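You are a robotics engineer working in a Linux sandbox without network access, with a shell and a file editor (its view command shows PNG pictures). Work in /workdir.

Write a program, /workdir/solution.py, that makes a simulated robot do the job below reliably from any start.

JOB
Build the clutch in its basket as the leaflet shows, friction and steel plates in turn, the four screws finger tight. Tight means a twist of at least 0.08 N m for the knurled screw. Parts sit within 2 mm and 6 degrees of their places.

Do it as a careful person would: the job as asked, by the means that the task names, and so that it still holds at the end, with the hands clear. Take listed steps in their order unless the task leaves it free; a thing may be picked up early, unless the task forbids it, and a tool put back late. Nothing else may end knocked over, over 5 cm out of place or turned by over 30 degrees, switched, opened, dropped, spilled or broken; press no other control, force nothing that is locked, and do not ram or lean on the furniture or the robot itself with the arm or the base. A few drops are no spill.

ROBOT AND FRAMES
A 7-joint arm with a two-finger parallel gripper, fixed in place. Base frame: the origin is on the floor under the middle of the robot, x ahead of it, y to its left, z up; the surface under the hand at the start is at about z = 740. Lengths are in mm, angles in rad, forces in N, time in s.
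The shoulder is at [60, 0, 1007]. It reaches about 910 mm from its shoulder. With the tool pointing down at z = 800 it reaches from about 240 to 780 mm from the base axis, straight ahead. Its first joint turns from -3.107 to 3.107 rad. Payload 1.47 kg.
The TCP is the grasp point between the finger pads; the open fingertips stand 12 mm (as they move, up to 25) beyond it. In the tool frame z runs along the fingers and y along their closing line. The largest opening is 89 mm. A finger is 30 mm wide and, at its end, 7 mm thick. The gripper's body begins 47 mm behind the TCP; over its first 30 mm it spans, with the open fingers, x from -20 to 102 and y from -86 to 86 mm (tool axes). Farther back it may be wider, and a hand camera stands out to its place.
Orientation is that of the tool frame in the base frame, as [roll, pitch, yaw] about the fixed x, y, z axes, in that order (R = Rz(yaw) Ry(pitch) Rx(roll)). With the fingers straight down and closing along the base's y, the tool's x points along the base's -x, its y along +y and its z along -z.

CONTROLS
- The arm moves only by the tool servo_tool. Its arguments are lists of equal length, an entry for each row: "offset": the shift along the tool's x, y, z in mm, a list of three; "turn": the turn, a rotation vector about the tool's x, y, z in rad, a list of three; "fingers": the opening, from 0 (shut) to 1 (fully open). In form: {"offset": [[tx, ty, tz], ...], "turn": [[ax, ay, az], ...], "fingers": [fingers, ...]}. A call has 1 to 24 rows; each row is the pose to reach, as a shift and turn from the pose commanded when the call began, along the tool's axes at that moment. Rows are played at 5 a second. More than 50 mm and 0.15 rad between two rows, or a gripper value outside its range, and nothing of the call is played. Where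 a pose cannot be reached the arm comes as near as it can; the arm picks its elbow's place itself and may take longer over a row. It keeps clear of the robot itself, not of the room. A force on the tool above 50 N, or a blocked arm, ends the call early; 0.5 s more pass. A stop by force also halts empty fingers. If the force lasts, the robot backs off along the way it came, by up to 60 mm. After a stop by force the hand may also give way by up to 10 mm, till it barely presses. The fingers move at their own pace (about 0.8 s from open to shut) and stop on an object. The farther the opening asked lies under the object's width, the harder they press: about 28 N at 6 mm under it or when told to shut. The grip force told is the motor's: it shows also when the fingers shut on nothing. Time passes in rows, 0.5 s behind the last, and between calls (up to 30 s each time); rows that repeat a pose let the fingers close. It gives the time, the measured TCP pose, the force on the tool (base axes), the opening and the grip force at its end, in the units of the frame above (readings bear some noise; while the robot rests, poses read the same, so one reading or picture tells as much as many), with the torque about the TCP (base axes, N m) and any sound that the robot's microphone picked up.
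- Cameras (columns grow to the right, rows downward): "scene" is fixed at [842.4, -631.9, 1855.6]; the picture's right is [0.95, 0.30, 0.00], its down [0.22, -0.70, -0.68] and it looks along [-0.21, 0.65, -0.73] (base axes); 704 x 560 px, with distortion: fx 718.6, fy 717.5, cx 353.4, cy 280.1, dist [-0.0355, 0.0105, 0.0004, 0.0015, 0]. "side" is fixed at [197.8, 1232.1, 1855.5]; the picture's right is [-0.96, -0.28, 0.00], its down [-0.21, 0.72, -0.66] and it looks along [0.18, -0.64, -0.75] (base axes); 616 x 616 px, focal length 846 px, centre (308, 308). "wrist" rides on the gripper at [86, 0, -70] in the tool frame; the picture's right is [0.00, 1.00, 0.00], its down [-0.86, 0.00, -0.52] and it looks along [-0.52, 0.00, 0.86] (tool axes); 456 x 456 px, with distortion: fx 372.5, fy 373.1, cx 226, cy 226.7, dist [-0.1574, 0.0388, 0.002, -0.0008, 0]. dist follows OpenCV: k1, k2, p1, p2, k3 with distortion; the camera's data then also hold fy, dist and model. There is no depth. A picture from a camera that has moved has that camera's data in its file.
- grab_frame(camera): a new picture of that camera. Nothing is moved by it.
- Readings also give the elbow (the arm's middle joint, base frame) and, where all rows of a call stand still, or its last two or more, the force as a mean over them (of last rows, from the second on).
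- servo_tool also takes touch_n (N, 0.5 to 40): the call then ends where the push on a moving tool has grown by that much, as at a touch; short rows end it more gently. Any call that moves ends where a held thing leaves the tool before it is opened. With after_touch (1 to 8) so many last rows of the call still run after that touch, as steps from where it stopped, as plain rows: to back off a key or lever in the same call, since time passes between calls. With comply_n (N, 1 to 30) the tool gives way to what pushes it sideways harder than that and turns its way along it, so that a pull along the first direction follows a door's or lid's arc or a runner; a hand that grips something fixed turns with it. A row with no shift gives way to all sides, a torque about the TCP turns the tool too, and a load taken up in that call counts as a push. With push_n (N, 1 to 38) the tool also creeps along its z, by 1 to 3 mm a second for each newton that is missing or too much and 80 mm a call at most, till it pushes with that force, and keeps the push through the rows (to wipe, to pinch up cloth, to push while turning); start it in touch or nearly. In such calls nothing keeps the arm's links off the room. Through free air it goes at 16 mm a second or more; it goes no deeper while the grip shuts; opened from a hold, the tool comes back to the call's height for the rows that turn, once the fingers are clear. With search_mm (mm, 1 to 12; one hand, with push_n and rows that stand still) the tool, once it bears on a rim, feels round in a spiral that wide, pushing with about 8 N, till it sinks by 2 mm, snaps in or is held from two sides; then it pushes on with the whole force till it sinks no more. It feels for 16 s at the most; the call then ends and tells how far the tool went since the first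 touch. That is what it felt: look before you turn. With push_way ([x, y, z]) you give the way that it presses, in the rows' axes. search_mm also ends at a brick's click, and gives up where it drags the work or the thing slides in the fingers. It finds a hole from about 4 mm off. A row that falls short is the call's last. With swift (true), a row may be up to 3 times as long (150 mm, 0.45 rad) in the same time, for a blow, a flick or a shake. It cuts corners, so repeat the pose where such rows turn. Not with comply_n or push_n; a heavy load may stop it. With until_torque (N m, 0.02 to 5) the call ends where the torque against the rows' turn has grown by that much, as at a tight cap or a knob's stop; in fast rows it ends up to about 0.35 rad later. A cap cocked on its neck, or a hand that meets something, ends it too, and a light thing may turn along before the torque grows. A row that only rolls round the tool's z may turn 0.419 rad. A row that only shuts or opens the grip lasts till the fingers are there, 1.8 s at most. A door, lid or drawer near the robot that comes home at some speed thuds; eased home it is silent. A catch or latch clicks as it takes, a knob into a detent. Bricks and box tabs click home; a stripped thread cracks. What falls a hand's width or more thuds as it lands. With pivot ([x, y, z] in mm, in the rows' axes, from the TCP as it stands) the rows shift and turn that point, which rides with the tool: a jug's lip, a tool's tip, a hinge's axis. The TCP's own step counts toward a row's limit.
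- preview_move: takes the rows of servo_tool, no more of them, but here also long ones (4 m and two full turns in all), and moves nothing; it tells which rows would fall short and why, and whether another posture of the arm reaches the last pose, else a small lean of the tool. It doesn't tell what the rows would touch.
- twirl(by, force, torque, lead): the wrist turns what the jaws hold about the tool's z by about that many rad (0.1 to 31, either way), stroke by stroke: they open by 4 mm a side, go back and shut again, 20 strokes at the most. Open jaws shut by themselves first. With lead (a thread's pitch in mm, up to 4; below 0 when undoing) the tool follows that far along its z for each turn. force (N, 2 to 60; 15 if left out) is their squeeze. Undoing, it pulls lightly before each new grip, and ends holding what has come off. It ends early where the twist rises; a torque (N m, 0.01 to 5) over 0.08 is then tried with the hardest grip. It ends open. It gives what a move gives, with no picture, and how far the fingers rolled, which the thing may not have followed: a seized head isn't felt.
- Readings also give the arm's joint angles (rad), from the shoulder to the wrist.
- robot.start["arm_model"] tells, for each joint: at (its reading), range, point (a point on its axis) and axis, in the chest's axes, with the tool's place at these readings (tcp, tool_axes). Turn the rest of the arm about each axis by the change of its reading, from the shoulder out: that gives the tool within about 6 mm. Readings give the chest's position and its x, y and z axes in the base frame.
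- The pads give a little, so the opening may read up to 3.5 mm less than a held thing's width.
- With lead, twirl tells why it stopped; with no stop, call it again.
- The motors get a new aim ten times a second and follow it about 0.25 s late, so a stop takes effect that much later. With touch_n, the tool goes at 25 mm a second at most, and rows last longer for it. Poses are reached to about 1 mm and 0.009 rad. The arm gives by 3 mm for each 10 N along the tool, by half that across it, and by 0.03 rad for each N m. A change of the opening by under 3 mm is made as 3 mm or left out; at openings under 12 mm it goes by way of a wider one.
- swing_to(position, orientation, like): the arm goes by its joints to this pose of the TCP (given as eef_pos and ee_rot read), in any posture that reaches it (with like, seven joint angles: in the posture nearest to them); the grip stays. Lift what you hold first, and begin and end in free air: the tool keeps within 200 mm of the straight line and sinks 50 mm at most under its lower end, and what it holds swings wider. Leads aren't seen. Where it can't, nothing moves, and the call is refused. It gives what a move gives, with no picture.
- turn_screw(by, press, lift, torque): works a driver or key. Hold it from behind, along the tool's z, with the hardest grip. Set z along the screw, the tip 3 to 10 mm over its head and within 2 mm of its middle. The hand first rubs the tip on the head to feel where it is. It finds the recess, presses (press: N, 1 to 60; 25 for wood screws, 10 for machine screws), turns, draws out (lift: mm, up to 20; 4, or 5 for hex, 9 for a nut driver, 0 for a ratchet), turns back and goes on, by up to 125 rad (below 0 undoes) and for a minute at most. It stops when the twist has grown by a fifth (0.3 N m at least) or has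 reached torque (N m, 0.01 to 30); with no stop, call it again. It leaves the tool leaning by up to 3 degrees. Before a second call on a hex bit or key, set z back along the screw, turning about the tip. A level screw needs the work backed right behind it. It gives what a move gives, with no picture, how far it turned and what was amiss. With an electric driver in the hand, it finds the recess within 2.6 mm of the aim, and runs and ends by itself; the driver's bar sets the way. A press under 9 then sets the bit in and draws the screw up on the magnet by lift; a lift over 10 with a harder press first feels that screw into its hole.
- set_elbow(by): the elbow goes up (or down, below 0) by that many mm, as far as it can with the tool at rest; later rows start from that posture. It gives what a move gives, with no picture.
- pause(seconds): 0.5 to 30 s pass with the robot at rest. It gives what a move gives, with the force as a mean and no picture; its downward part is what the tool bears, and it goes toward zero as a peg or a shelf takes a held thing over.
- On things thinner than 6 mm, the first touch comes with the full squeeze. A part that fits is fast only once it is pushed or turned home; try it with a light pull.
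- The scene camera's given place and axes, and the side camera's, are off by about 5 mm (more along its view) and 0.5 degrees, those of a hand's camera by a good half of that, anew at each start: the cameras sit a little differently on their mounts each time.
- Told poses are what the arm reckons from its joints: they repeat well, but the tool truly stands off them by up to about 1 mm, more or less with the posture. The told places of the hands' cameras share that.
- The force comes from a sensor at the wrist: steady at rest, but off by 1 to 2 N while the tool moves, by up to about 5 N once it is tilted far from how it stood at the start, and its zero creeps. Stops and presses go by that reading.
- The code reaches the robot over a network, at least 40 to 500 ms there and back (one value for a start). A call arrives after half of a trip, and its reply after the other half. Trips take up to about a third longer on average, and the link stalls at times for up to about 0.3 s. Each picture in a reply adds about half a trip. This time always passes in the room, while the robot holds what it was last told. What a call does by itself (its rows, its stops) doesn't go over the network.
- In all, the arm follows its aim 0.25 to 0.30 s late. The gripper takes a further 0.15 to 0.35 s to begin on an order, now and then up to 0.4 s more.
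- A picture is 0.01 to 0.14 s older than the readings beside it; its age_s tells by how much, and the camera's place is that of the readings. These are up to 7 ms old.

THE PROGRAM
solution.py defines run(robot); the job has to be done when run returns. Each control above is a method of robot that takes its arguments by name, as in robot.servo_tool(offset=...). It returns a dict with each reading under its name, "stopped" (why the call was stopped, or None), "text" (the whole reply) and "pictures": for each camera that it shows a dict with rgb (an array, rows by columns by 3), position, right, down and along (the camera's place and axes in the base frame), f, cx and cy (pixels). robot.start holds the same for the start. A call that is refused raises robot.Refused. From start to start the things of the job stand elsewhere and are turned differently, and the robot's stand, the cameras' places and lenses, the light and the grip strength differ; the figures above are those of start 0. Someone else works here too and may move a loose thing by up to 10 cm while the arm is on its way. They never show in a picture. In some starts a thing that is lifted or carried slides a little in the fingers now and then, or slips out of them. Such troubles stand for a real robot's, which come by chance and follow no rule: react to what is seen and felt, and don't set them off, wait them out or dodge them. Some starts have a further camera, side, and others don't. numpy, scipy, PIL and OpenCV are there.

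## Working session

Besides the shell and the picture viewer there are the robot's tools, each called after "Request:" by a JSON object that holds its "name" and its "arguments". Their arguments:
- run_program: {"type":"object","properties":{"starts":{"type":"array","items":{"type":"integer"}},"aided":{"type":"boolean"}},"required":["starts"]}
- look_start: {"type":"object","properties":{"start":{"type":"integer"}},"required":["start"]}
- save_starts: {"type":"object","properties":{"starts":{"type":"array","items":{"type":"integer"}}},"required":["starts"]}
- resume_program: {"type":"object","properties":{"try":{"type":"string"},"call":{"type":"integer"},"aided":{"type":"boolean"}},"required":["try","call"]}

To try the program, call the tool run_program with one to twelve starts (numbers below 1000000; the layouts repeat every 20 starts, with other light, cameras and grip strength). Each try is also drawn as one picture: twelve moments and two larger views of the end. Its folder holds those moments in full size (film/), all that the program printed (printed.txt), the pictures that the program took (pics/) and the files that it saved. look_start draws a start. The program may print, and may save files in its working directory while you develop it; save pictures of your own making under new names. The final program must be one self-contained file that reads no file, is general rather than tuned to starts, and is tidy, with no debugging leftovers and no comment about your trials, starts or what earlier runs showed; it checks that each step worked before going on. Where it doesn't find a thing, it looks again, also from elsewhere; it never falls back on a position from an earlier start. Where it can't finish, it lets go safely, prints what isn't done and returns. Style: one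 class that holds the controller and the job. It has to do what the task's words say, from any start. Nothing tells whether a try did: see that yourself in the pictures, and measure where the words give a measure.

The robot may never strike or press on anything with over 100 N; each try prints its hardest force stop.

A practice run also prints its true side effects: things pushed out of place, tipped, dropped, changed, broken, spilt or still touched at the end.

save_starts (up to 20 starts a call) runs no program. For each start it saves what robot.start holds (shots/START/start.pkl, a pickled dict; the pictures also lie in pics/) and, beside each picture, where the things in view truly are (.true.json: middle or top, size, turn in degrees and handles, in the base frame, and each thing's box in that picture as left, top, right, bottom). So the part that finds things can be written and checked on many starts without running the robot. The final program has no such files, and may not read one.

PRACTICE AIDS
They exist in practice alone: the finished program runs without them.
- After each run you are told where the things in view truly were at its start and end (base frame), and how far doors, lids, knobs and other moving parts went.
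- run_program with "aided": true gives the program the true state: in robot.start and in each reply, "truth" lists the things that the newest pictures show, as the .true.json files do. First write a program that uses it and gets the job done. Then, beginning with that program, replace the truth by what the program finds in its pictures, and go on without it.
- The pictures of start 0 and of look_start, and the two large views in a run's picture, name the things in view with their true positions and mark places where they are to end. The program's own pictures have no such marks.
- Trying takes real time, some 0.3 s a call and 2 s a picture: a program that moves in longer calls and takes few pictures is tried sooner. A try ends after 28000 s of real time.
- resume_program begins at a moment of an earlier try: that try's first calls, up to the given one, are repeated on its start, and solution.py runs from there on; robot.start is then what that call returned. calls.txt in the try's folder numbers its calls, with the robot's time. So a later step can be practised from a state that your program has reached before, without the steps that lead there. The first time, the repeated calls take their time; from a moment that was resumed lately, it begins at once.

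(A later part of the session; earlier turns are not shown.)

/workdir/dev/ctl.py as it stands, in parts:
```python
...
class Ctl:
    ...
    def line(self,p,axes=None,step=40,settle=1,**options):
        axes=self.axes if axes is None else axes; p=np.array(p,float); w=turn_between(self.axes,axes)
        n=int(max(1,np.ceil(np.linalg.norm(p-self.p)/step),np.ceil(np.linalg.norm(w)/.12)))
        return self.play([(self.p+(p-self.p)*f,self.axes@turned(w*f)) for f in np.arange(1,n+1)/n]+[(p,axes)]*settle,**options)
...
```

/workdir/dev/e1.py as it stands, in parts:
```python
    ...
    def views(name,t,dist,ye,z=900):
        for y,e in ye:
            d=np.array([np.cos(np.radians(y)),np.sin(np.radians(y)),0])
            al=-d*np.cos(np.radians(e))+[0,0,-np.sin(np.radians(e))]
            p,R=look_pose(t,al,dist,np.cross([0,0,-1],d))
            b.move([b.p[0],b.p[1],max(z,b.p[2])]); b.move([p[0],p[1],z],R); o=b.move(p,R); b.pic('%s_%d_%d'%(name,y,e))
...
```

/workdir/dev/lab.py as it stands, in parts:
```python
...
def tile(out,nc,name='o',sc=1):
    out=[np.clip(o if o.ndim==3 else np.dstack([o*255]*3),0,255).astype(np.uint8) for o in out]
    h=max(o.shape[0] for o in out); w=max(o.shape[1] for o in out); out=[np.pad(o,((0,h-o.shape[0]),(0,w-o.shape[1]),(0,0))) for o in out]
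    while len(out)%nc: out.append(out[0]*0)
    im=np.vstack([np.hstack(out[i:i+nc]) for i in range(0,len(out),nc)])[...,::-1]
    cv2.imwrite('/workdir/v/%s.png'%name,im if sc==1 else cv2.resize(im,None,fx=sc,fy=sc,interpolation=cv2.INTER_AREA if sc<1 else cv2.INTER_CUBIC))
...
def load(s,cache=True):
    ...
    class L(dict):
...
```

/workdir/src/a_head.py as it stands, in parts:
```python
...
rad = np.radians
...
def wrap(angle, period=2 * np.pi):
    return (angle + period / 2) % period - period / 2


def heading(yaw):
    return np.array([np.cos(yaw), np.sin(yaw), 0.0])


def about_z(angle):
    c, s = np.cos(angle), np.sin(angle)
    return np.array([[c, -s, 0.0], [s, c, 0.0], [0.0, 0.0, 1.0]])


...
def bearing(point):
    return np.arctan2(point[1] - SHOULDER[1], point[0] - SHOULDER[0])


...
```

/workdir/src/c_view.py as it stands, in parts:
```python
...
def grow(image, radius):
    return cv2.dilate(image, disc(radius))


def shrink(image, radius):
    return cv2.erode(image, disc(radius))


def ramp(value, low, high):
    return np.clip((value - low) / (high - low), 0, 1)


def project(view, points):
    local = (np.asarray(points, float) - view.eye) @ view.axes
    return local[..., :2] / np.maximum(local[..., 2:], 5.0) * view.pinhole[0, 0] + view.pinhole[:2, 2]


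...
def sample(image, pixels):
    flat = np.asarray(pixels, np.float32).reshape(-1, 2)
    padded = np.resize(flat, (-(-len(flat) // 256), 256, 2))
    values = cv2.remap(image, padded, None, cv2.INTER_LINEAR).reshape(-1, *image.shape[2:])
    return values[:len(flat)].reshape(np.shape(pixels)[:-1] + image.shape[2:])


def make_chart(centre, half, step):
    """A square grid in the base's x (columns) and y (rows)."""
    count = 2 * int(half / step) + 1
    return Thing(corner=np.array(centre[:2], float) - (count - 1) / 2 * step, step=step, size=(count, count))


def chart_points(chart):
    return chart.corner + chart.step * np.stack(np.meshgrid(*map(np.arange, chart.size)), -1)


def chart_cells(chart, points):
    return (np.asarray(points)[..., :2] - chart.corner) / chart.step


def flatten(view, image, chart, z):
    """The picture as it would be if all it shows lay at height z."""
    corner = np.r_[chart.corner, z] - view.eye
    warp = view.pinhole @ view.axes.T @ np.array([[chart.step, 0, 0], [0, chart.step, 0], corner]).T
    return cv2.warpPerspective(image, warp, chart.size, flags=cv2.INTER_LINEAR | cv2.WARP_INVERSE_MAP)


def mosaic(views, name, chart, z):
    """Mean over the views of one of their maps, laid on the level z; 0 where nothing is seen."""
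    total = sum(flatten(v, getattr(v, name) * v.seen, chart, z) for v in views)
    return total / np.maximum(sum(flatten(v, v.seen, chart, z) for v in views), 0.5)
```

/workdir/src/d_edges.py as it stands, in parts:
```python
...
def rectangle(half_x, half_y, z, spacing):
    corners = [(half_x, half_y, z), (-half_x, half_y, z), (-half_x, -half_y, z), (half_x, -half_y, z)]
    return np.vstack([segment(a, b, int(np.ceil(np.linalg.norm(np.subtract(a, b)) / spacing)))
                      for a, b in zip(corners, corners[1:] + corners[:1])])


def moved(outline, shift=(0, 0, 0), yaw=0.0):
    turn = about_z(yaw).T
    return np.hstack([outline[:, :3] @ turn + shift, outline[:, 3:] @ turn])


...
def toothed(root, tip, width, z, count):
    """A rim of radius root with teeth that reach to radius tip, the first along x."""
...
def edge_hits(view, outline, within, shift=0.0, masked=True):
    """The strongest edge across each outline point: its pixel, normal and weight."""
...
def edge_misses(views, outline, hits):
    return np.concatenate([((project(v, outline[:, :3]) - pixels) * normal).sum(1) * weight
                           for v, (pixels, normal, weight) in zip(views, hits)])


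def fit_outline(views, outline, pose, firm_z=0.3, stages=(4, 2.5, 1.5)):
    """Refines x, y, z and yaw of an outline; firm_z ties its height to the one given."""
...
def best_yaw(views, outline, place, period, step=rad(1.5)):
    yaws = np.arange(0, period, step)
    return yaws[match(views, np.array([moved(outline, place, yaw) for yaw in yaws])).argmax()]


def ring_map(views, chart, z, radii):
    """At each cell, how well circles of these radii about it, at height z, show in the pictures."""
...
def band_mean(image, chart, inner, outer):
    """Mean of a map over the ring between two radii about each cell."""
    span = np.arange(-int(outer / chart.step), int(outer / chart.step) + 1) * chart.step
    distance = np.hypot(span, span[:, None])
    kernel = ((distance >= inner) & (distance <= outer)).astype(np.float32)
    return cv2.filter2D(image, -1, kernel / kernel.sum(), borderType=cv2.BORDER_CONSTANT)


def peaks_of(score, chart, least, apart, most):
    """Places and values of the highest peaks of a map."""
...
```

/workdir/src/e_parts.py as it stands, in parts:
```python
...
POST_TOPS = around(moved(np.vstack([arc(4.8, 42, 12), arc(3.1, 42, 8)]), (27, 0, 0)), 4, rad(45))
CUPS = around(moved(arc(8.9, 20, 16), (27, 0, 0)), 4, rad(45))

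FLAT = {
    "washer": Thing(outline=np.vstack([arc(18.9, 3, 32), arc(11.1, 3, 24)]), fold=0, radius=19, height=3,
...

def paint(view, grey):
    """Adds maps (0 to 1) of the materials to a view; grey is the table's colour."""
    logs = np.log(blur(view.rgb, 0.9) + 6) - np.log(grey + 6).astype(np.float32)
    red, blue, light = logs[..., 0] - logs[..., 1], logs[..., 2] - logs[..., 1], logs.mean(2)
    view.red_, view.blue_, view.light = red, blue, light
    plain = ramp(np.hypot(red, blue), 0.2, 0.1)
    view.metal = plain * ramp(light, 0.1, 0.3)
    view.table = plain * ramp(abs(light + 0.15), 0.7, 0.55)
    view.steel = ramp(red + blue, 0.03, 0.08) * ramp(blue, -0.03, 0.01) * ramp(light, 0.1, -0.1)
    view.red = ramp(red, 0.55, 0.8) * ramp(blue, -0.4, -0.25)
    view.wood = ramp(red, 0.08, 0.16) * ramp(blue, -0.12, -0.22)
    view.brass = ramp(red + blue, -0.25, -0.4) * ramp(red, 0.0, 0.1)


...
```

View /workdir/v/o.png

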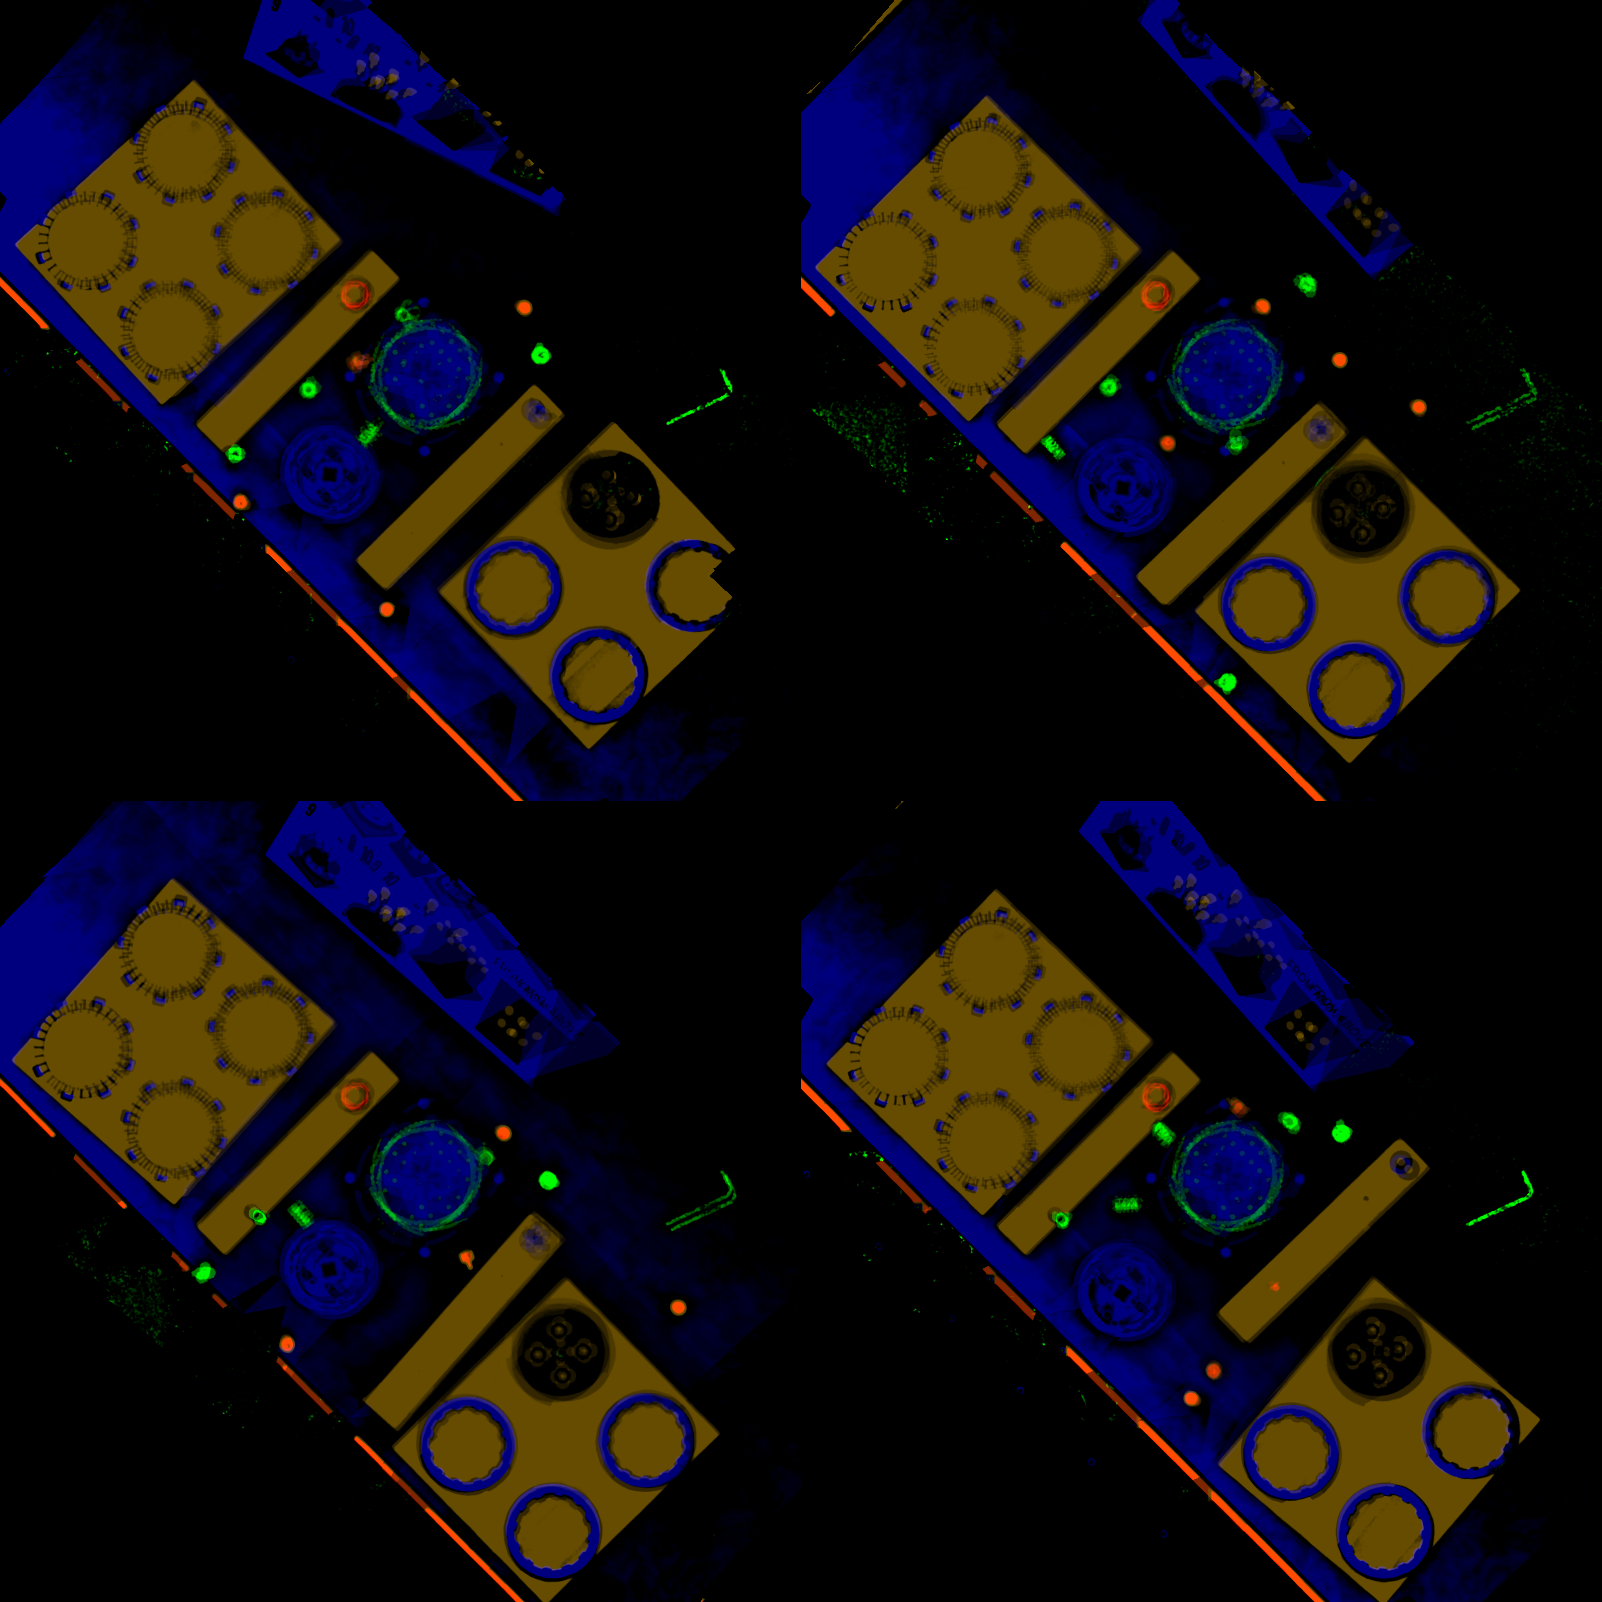

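```bash
cd /workdir; cat > src/f_bench.py <<'EOF'


# ---------------------------------------------------------------- the bench

def block_outline(view, size, table):
    """Edges of a block (x, y, yaw, half length, half width, top) that a view can see."""
    x, y, yaw, half_x, half_y, top = size
    unit_edges = rectangle(1, 1, 0, 0.1)
    edges = [moved(unit_edges * [half_x, half_y, 0, 1, 1, 1], (x, y, z), yaw) for z in (top, table)]
    facing = np.cross(edges[1][:, 3:], view.eye - edges[1][:, :3])[:, 2] < 0
    return np.vstack(edges), np.r_[np.ones(len(facing)), facing]


def find_blocks(views, chart, table):
    """The wooden boards and racks, their length pointing away from the robot."""
    wood = grow(shrink((mosaic(views, "wood", chart, table + 9) > 0.7).astype(np.uint8), 4), 5)
    blocks = []
    for contour in cv2.findContours(wood, cv2.RETR_EXTERNAL, cv2.CHAIN_APPROX_NONE)[0]:
        centre, sides, angle = cv2.minAreaRect(contour)
        centre, (width, length) = chart.corner + chart.step * np.array(centre), np.sort(sides) * chart.step
        if width < 35 or length < 200:
            continue
        yaw = rad(angle) + (np.pi / 2 if sides[1] > sides[0] else 0)
        yaw = bearing(centre) + wrap(yaw - bearing(centre), np.pi)
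        rim = lambda top: moved(rectangle(length / 2, width / 2, top, 15), np.r_[centre, table], yaw)
        tops = [6] if width > 100 else [8, 20]
        fits = [fit_block(views, [*centre, yaw, length / 2, width / 2, table + top], table) for top in tops]
        blocks.append(max(fits, key=lambda block: block.match))
    return blocks


def fit_block(views, size, table):
    size = np.array(size)
    first, tie = size.copy(), np.array([0.02, 0.02, 0.5, 0.02, 0.02, 1.5])
    for within in (4, 3, 2):
        hits = []
        for view in views:
            outline, visible = block_outline(view, size, table)
            pixels, normal, weight = edge_hits(view, outline, within)
            hits.append((pixels, normal, weight * visible))
        size = least_squares(lambda s: np.r_[edge_misses(views, block_outline(views[0], s, table)[0], hits),
                                             (s - first) * tie], size, loss="soft_l1", f_scale=0.3,
                             x_scale="jac", max_nfev=6).x
    return Thing(place=np.r_[size[:2], size[5]], yaw=size[2], half=size[3:5],
                 match=match(views, block_outline(views[0], size, table)[0][:80]))
EOF
cat > dev/t2.py <<'EOF'
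exec(open('/workdir/dev/lab.py').read())
out=[]
for s in (20,21,22,23):
    D=load(s); t=time.time()
    ch=make_chart(D.basket[:2]-40*heading(D.A)[:2],560,1.5)
    B=find_blocks(D.grid,ch,D.table); print(s,time.time()-t)
    for b in B:
        print(b.place-[0,0,D.table],np.degrees(b.yaw).round(1),b.half,round(b.match,2), [(t['name'][:8],((np.array(t['centre'])-b.place)@about_z(b.yaw)).round(0)) for t in D.T if (abs((np.array(t['centre'])-b.place)@about_z(b.yaw))[:2]<b.half).all()])
        if b.half[1]<50 and s in (21,23):
            allv=D.grid+[D.v[k] for k in D.pics if k[:3] in('big','par')]
            for z in ((17,) if b.place[2]<D.table+12 else (20,27)):
                X=np.stack(np.meshgrid(np.arange(-160,160,.2),np.arange(30,-30,-.2)),-1); X=np.dstack([X,X[...,:1]*0])@about_z(b.yaw).T+[*b.place[:2],D.table+z]
                o=sum(sample(v.rgb*v.seen[...,None],project(v,X)) for v in D.grid)/np.maximum(.5,sum(sample(v.seen,project(v,X)) for v in D.grid))[...,None]
                o=o.clip(0,255).astype(np.uint8)
                for x in range(0,1600,50): cv2.line(o,(x,0),(x,8 if (x-800)%250 else 25),(255,0,0))
                out.append(o)
tile(out,1)
EOF
python3 dev/t2.py
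```

```text
20 0.6310515403747559
[291.84 522.42   4.53] 42.6 [147.4  131.75] 0.79 [('friction', array([-79.,  73.,  14.])), ('friction', array([-78., -72.,  14.])), ('friction', array([77., 74., 14.])), ('friction', array([ 76., -72.,  14.]))]
[422.54 375.6    6.38] 45.0 [129.39  23.54] 0.68 [('thrust w', array([114.,   1.,  14.]))]
[630.83 228.08  18.19] 44.6 [150.1   24.13] 0.92 [('thrust b', array([125.,   1.,  13.]))]
[801.86 108.63   4.5 ] 43.6 [147.58 131.59] 0.87 [('steel pl', array([-78.,  74.,  14.])), ('steel pl', array([-79., -72.,  14.])), ('steel pl', array([ 78., -72.,  14.])), ('pressure', array([78., 74., 18.]))]
21 0.6735656261444092
[253.5  397.06   4.04] 45.1 [147.26 131.66] 0.8 [('friction', array([-77.,  73.,  13.])), ('friction', array([-78., -73.,  13.])), ('friction', array([78., 73., 13.])), ('friction', array([ 79., -73.,  13.]))]
[385.52 269.76   5.7 ] 45.1 [129.32  23.41] 0.68 [('thrust w', array([115.,  -0.,  13.]))]
[568.56  99.47  17.83] 43.7 [152.91  23.97] 0.87 [('thrust b', array([129.,  -0.,  12.]))]
[708.02 -19.55   5.88] 81.9 [147.66 131.55] 0.01 [('steel pl', array([-14., 103.,  12.])), ('steel pl', array([-101.,  -13.,   12.])), ('steel pl', array([  25., -107.,   12.])), ('pressure', array([111.,  11.,  16.]))]
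22 0.6845846176147461
[178.78 489.07   4.39] 48.5 [147.3  131.89] 0.75 [('friction', array([-77.,  73.,  14.])), ('friction', array([-77., -73.,  14.])), ('friction', array([79., 74., 14.])), ('friction', array([ 79., -72.,  14.]))]
[315.13 339.86   5.73] 45.1 [129.14  23.35] 0.66 [('thrust w', array([116.,   0.,  13.])), ('clutch s', array([-66., -18.,  18.]))]
[519.87 144.08  17.71] 48.7 [141.43  24.06] 0.41 [('thrust b', array([138.,   0.,  12.]))]
[638.42   5.48   6.  ] 80.7 [145.74 128.8 ] -0.01 [('steel pl', array([-16., 104.,  12.])), ('steel pl', array([-104.,  -13.,   12.])), ('steel pl', array([  22., -105.,   12.])), ('pressure', array([109.,  12.,  16.]))]
23 0.6616175174713135
[303.85 512.83   3.87] 46.0 [147.54 131.95] 0.79 [('friction', array([-79.,  73.,  14.])), ('friction', array([-79., -72.,  14.])), ('friction', array([77., 73., 14.])), ('friction', array([ 78., -73.,  14.]))]
[422.39 376.3    5.85] 45.0 [129.44  23.31] 0.66 [('thrust w', array([115.,   1.,  13.])), ('clutch s', array([-68., -23.,  18.]))]
[699.31 281.2   18.14] 44.0 [142.43  24.02] 0.78 [('thrust b', array([132.,   0.,  12.]))]
[770.74  41.42   7.06] 87.1 [144.09 128.95] -0.02 [('steel pl', array([-15., 104.,  11.])), ('steel pl', array([-104.,  -12.,   11.])), ('steel pl', array([  20., -106.,   11.])), ('pressure', array([109.,   9.,  15.]))]
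```

View /workdir/v/o.png

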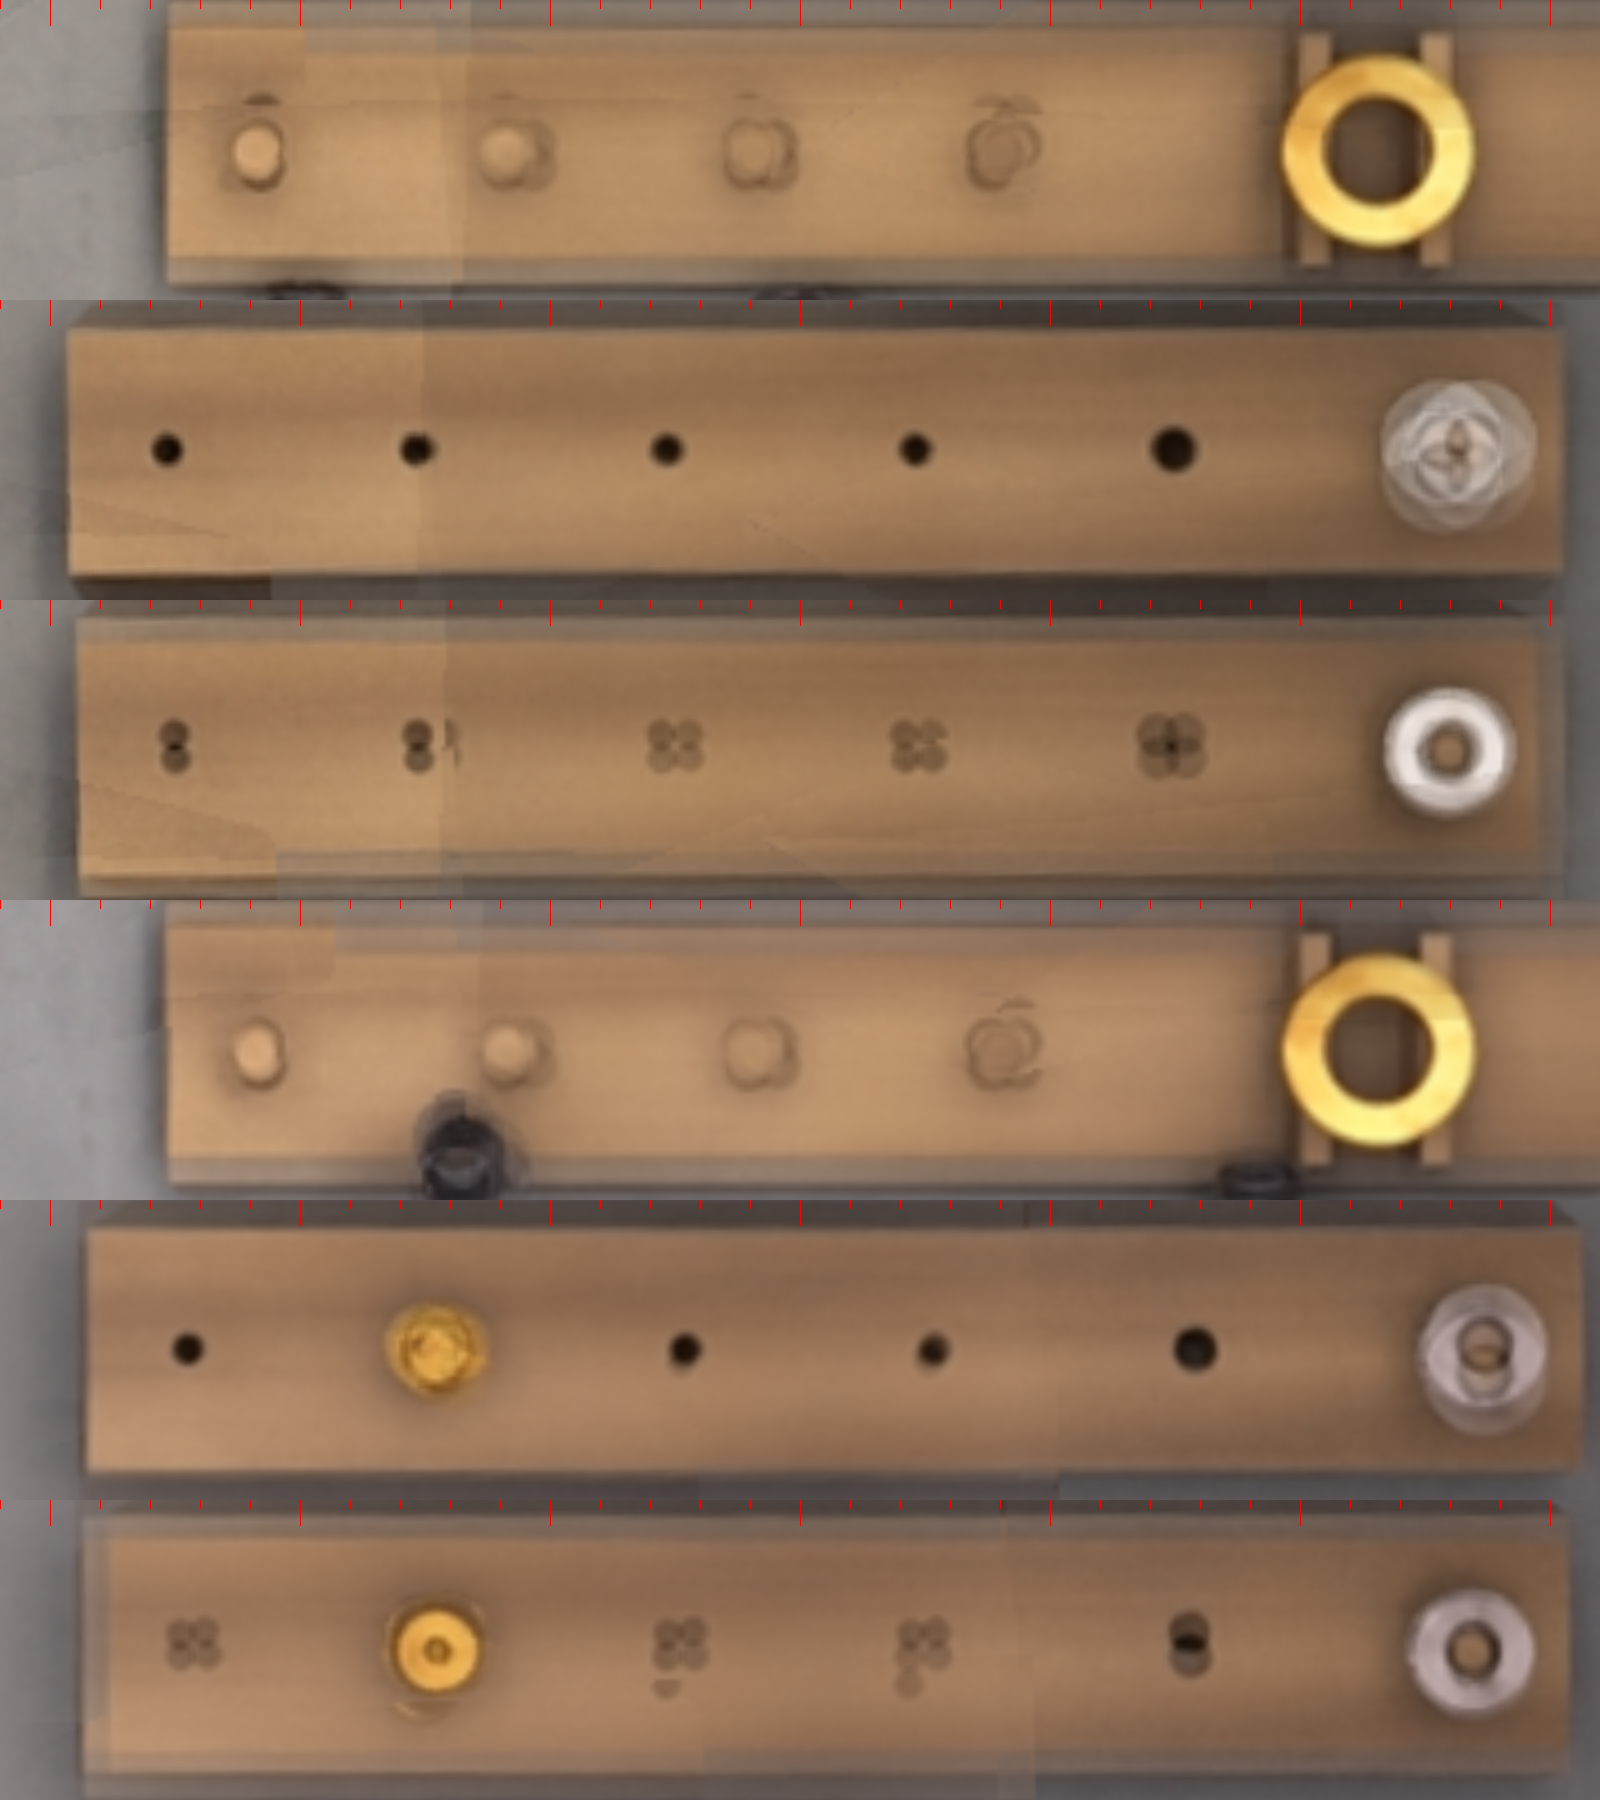

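```bash
cd /workdir; python3 - <<'EOF'
s=open('src/e_parts.py').read()
a=s.index('FLAT = {'); b=s.index('def paint')
s=s[:a]+'''

def flat_kind(outline, fold, radius, height, rim, colour, band, foot, count):
    """A flat part: rim is a level and the radii of circles there, band the radii that bear its colour."""
    return Thing(outline=np.vstack(outline), fold=fold, radius=radius, height=height, rim=rim,
                 colour=colour, band=band, foot=foot, count=count)


FLAT = {
    "washer": flat_kind([arc(18.9, 3, 32), arc(11.1, 3, 24)], 0, 19, 3, (3, (11.1, 18.9)), "brass", (13, 17), 17, 1),
    "hub": flat_kind([arc(56.1, 4), arc(38.9, 24.5), toothed(45.6, 43.1, 9.3, 24.5, 12), POST_TOPS],
                     4, 56.5, 42, (24.5, (38.9, 44.5)), "plain", (8, 50), 0, 1),
    "friction plate": flat_kind([arc(46.1, 3, 64), toothed(57.3, 62.5, 12.4, 3, 8)],
                                8, 62.5, 3, (3, (46.1, 57.3)), "wood", (49, 55), 16, 4),
    "steel plate": flat_kind([arc(56.5, 2, 64), toothed(46.3, 43.6, 8.6, 2, 12)],
                             12, 56.5, 2, (2, (45.5, 56.5)), "plain", (49, 54), 16, 3),
    "bearing": flat_kind([arc(11.9, 5, 28), arc(5.65, 5, 16)], 0, 12, 5, (5, (5.65, 11.9)), "plain", (7, 10.5), 27, 1),
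    "pressure plate": flat_kind([arc(56.3, 20), CUPS, arc(11.7, 30, 16), arc(6.4, 30, 12)],
                                4, 56.5, 30, (20, (56.3,)), "red", (38, 53), 6, 1),
}


'''+s[b:]
s=s.replace('''    plain = ramp(np.hypot(red, blue), 0.2, 0.1)
    view.metal = plain * ramp(light, 0.1, 0.3)
    view.table = plain * ramp(abs(light + 0.15), 0.7, 0.55)
''','''    view.plain = ramp(np.hypot(red, blue), 0.2, 0.1)
    view.metal = view.plain * ramp(light, 0.1, 0.3)
''')
open('src/e_parts.py','w').write(s)
EOF
cat > src/f_bench.py <<'EOF'


# ---------------------------------------------------------------- the bench

def local_grid(chart, half, yaw):
    """Coordinates along and across yaw of the cells of a square kernel."""
    span = np.arange(-int(half / chart.step), int(half / chart.step) + 1) * chart.step
    return span * np.cos(yaw) + span[:, None] * np.sin(yaw), span[:, None] * np.cos(yaw) - span * np.sin(yaw)


def best_turned(image, chart, kernel, half, yaws, least, apart, most, allowed=1.0):
    """Places and yaws at which a kernel, a function of local x and y, answers best."""
    scores = []
    for yaw in yaws:
        weights = kernel(*local_grid(chart, half, yaw)).astype(np.float32)
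        scores.append(cv2.filter2D(image, -1, 2 * weights / abs(weights).sum(), borderType=cv2.BORDER_CONSTANT))
    turn = np.argmax(scores, axis=0)
    return [(place, yaws[turn[tuple(chart_cells(chart, place).round().astype(int)[::-1])]])
            for place, _ in peaks_of(np.max(scores, axis=0) * allowed, chart, least, apart, most)]


def find_blocks(views, basket, facing):
    """The two boards and the two racks, each with its place, yaw, half sizes and height."""
    chart = make_chart(basket, 600, 2.0)
    wood, blocks = mosaic(views, "wood", chart, basket[2] + 10), []
    for half, heights in (((147.5, 131.7), (6,)), ((150, 24), (8, 20))):

        def border(x, y):
            outside = np.maximum(abs(x) - half[0], abs(y) - half[1])
            return -np.clip(outside / 2, -1, 1) * (abs(outside) < 6)

        for place, yaw in best_turned(wood, chart, border, 215, facing + rad(np.arange(-8, 8.1)), 0.5, 150, 2):
            fits = []
            for height in heights:
                outline = rectangle(*half, height, 12)
                pose = fit_outline(views, outline, [*place, basket[2], yaw], 50, (3, 2))
                fits.append(Thing(place=pose[:3], yaw=pose[3], half=half, height=height,
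                                  match=match(views, moved(outline, pose[:3], pose[3]))))
            blocks.append(max(fits, key=lambda block: block.match))
    return blocks


def find_leaflet(views, basket, facing):
    """Middle and yaw of the leaflet's foot, a long bright edge behind the basket; None if unseen."""
    chart = make_chart(basket + 250 * heading(facing), 450, 2.0)
    light = np.clip(mosaic(views, "light", chart, basket[2]), -1, 1)
    paper = (light + 1) * mosaic(views, "plain", chart, basket[2])
    paper += (light + 1) * mosaic(views, "wood", chart, basket[2])
    behind = (chart_points(chart) - basket[:2]) @ heading(facing)[:2] > 110
    found = best_turned(paper, chart, lambda x, y: np.sign(x) * (abs(x) < 8) * (abs(y) < 212), 215,
                        facing + rad(np.arange(-45, 45.1, 1.5)), 0.15, 50, 1, behind)
    return Thing(place=found[0][0], yaw=found[0][1]) if found else None


# ---------------------------------------------------------------- flat parts

def fit_flat(views, name, place, yaw=None, firm_z=0.3):
    """Measures a flat part near a place; its match tells how well it shows."""
    kind = FLAT[name]
    if yaw is None:
        rims = np.vstack([arc(radius, kind.rim[0]) for radius in kind.rim[1]])
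        place = fit_outline(views, rims, [*place, 0], max(firm_z, 1.0), (3, 2))[:3]
        yaw = best_yaw(views, kind.outline, place, 2 * np.pi / kind.fold) if kind.fold else 0.0
    pose = fit_outline(views, kind.outline, [*place, yaw], firm_z, (2.5, 1.5, 1.5))
    return Thing(name=name, place=pose[:3], yaw=pose[3], match=match(views, moved(kind.outline, pose[:3], pose[3])))


def find_flat(views, name, chart, feet, most):
    """Parts of one kind within a chart, their foot at one of several heights; the best first."""
    kind, found = FLAT[name], []
    for foot in feet:
        level, radii = kind.rim
        colour = band_mean(mosaic(views, kind.colour, chart, foot + level), chart, *kind.band)
        score = ring_map(views, chart, foot + level, radii) * ramp(colour, 0.3, 0.7)
        for place, _ in peaks_of(score, chart, 0.3, kind.radius, most + 1):
            found.append(fit_flat(views, name, np.r_[place, foot]))
    return apart([part for part in found if part.match > 0.45], kind.radius)[:most]


def apart(parts, distance):
    """The best matches, without those that lie on a better one."""
    kept = []
    for part in sorted(parts, key=lambda part: -part.match):
        if all(np.linalg.norm(part.place[:2] - other.place[:2]) > distance for other in kept):
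            kept.append(part)
    return kept
EOF
cat > dev/t2.py <<'EOF'
exec(open('/workdir/dev/lab.py').read())
out=[]
for s in (20,21,22,23):
    D=load(s); t=time.time()
    B=find_blocks(D.grid,D.basket[:3],D.A); print(s,time.time()-t)
    for b in B: print(b.place,np.degrees(b.yaw).round(1),b.height,round(b.match,2), [(t['name'][:8],((np.array(t['centre'])-b.place)@about_z(b.yaw)).round(0)) for t in D.T if (abs((np.array(t['centre'])-b.place)@about_z(b.yaw))[:2]<b.half).all()])
    t=time.time(); L=find_leaflet(D.grid+[D.v['over']],D.basket[:3],D.A); print(L,time.time()-t)
    ch=make_chart(D.basket[:2],560,1.25)
    for n,k in FLAT.items():
        t=time.time(); F=find_flat(D.grid,n,ch,[D.table+k.foot],k.count+2)
        for p in F:
            T=min(D.T,key=lambda t:np.linalg.norm(np.array(t['centre'][:2])-p.place[:2]))
            print('  ',n,T['name'],p.place+[0,0,k.height/2]-T['centre'],round(np.degrees(wrap(p.yaw-rad(T['yaw']),2*np.pi/max(k.fold,1))),1),round(p.match,2),round(time.time()-t,1))
    ch=make_chart(D.basket[:2],560,1.4); vs=D.grid+[D.v['over']]
    o=(sum(flatten(v,v.rgb*v.seen[...,None],ch,D.table) for v in vs)/np.maximum(sum(flatten(v,v.seen,ch,D.table) for v in vs),.5)[...,None]).astype(np.uint8)
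    for b in B:
        for q in chart_cells(ch,moved(rectangle(*b.half,0,10),b.place,b.yaw)): cv2.circle(o,q.round().astype(int),1,(255,0,0),-1)
    for y in np.linspace(-212,212,30): cv2.circle(o,chart_cells(ch,L.place+y*heading(L.yaw+np.pi/2)[:2]).round().astype(int),2,(255,0,0),-1)
    out.append(o[::-1])
tile(out,2)
EOF
python3 dev/t2.py
```

```text
20 1.041548490524292
[291.93 522.04 738.03] 42.6 6 0.76 [('friction', array([-79.,  74.,  19.])), ('friction', array([-78., -72.,  19.])), ('friction', array([78., 74., 19.])), ('friction', array([ 77., -72.,  19.]))]
[801.57 108.98 738.04] 43.7 6 0.87 [('steel pl', array([-78.,  74.,  19.])), ('steel pl', array([-79., -73.,  19.])), ('steel pl', array([ 78., -73.,  19.])), ('pressure', array([78., 74., 23.]))]
[436.42 389.74 737.97] 45.0 8 0.87 [('thrust w', array([95.,  1., 20.]))]
[630.81 228.18 736.96] 44.7 20 0.94 [('thrust b', array([125.,   1.,  32.]))]
namespace(place=array([314.64, 790.89]), yaw=np.float64(0.0)) 1.0383660793304443
   washer thrust washer [ 1.2   0.35 -2.37] 38.9 0.96 1.0
   hub clutch hub [ 1.33 -0.66 -2.77] 0.3 0.68 1.3
   friction plate friction plate [ 1.16  0.22 -2.62] 0.0 0.81 1.4
   friction plate friction plate [ 0.87 -0.3  -2.64] 0.1 0.8 1.4
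   friction plate friction plate [ 1.02 -0.29 -2.7 ] 0.1 0.76 1.4
   friction plate friction plate [ 1.79  0.23 -2.67] 0.1 0.75 1.4
   steel plate steel plate [ 1.12 -0.42 -3.01] -0.4 0.8 1.4
   steel plate steel plate [ 0.87 -0.14 -2.78] -0.3 0.8 1.4
   steel plate steel plate [ 1.01 -0.41 -2.9 ] -0.3 0.75 1.4
   bearing thrust bearing [ 1.53 -0.17 -2.28] 46.2 0.97 1.1
   pressure plate pressure plate [ 1.21 -0.64 -2.61] -0.4 0.93 1.0
21 0.8917262554168701
[253.67 396.67 739.45] 45.1 6 0.77 [('friction', array([-77.,  74.,  18.])), ('friction', array([-78., -73.,  18.])), ('friction', array([78., 73., 18.])), ('friction', array([ 79., -73.,  18.]))]
[709.62 -13.98 739.36] 45.3 6 0.83 [('steel pl', array([-78.,  72.,  18.])), ('steel pl', array([-78., -73.,  18.])), ('steel pl', array([ 78., -74.,  18.])), ('pressure', array([78., 72., 22.]))]
[399.33 283.71 739.09] 45.1 8 0.86 [('thrust w', array([95., -0., 19.]))]
[570.75 101.42 737.97] 43.7 20 0.94 [('thrust b', array([126.,  -0.,  31.]))]
namespace(place=array([277.85, 685.03]), yaw=np.float64(0.0)) 1.0084104537963867
   washer thrust washer [-0.01  0.32 -1.35] 51.3 0.96 1.0
   hub clutch hub [ 0.12  0.36 -1.81] 0.6 0.69 1.1
   friction plate friction plate [ 0.17  0.19 -1.86] -0.4 0.81 1.5
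   friction plate friction plate [-0.1  -0.58 -2.02] -0.5 0.8 1.5
   friction plate friction plate [ 0.07 -0.22 -2.26] -0.5 0.77 1.5
   friction plate friction plate [-0.62 -0.42 -1.9 ] -0.4 0.77 1.5
   steel plate steel plate [ 0.4   0.3  -1.29] 0.4 0.8 1.3
   steel plate steel plate [-0.48  0.84 -1.53] 0.4 0.8 1.3
   steel plate steel plate [-0.09  0.17 -1.27] 0.4 0.75 1.3
   bearing thrust bearing [-0.13  0.42 -1.33] 50.4 0.97 1.2
   pressure plate pressure plate [ 0.04  0.67 -1.17] 0.3 0.93 1.2
22 1.0002140998840332
[179.17 488.48 739.02] 48.5 6 0.72 [('friction', array([-77.,  74.,  18.])), ('friction', array([-77., -72.,  18.])), ('friction', array([79., 74., 18.])), ('friction', array([ 79., -72.,  18.]))]
[639.16   7.89 739.02] 44.4 6 0.83 [('steel pl', array([-77.,  73.,  18.])), ('steel pl', array([-78., -73.,  18.])), ('steel pl', array([ 78., -73.,  18.])), ('pressure', array([78., 73., 22.]))]
[329.36 353.97 738.77] 45.1 8 0.81 [('thrust w', array([96.,  0., 19.])), ('clutch s', array([-87., -18.,  24.]))]
[527.9  153.2  737.88] 48.7 20 0.91 [('thrust b', array([126.,   0.,  31.]))]
namespace(place=array([207.27, 755.41]), yaw=np.float64(0.0)) 1.0643784999847412
   washer thrust washer [-0.35 -0.47 -1.59] 48.7 0.95 1.0
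   hub clutch hub [ 0.2  -0.94 -2.02] -0.1 0.65 1.5
   friction plate friction plate [-0.05 -0.77 -1.98] 0.1 0.74 2.1
   friction plate friction plate [-0.34 -1.   -1.71] -0.0 0.74 2.1
   friction plate friction plate [ 0.21 -0.9  -2.18] 0.0 0.71 2.1
   friction plate friction plate [-0.19 -1.24 -2.01] 0.0 0.7 2.1
   steel plate steel plate [-0.03 -0.88 -1.77] 0.4 0.74 1.8
   steel plate steel plate [ 0.01 -0.02 -1.31] 0.4 0.74 1.8
   steel plate steel plate [ 0.45  0.03 -1.87] 0.4 0.68 1.8
   bearing thrust bearing [ 0.23 -0.09 -1.73] 41.0 0.95 1.7
   pressure plate pressure plate [ 0.35 -0.69 -1.78] 0.4 0.91 1.6
23 1.355870008468628
[304.05 512.68 739.1 ] 45.9 6 0.73 [('friction', array([-79.,  74.,  18.])), ('friction', array([-79., -72.,  18.])), ('friction', array([77., 73., 18.])), ('friction', array([ 78., -72.,  18.]))]
[772.6   44.58 739.12] 49.9 6 0.83 [('steel pl', array([-78.,  73.,  18.])), ('steel pl', array([-79., -73.,  18.])), ('steel pl', array([ 77., -73.,  18.])), ('pressure', array([78., 73., 22.]))]
[704.58 286.3  738.45] 44.0 20 0.9 [('thrust b', array([125.,   0.,  31.]))]
[436.3  390.26 739.03] 45.0 8 0.83 [('thrust w', array([95.,  1., 19.])), ('clutch s', array([-88., -23.,  24.]))]
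namespace(place=array([314.25, 792.27]), yaw=np.float64(0.0)) 1.5539014339447021
   washer thrust washer [ 0.97 -0.04 -1.79] 51.5 0.96 1.3
   hub clutch hub [ 1.03  0.72 -1.68] -0.1 0.7 1.9
   friction plate friction plate [ 1.14  0.66 -2.36] 0.4 0.79 1.6
   friction plate friction plate [ 1.19 -0.03 -2.09] 0.5 0.78 1.6
   friction plate friction plate [ 0.82  0.05 -2.43] 0.5 0.76 1.6
   friction plate friction plate [ 0.72  0.73 -2.81] 0.4 0.75 1.6
   steel plate steel plate [ 1.49  0.89 -1.33] -0.2 0.79 1.5
   steel plate steel plate [ 0.99  0.12 -1.58] -0.3 0.79 1.5
   steel plate steel plate [ 1.21  0.86 -1.57] -0.2 0.73 1.5
   bearing thrust bearing [ 1.42  0.74 -1.91] 41.3 0.94 1.0
   pressure plate pressure plate [ 0.77  0.15 -1.65] -0.2 0.92 0.9
```

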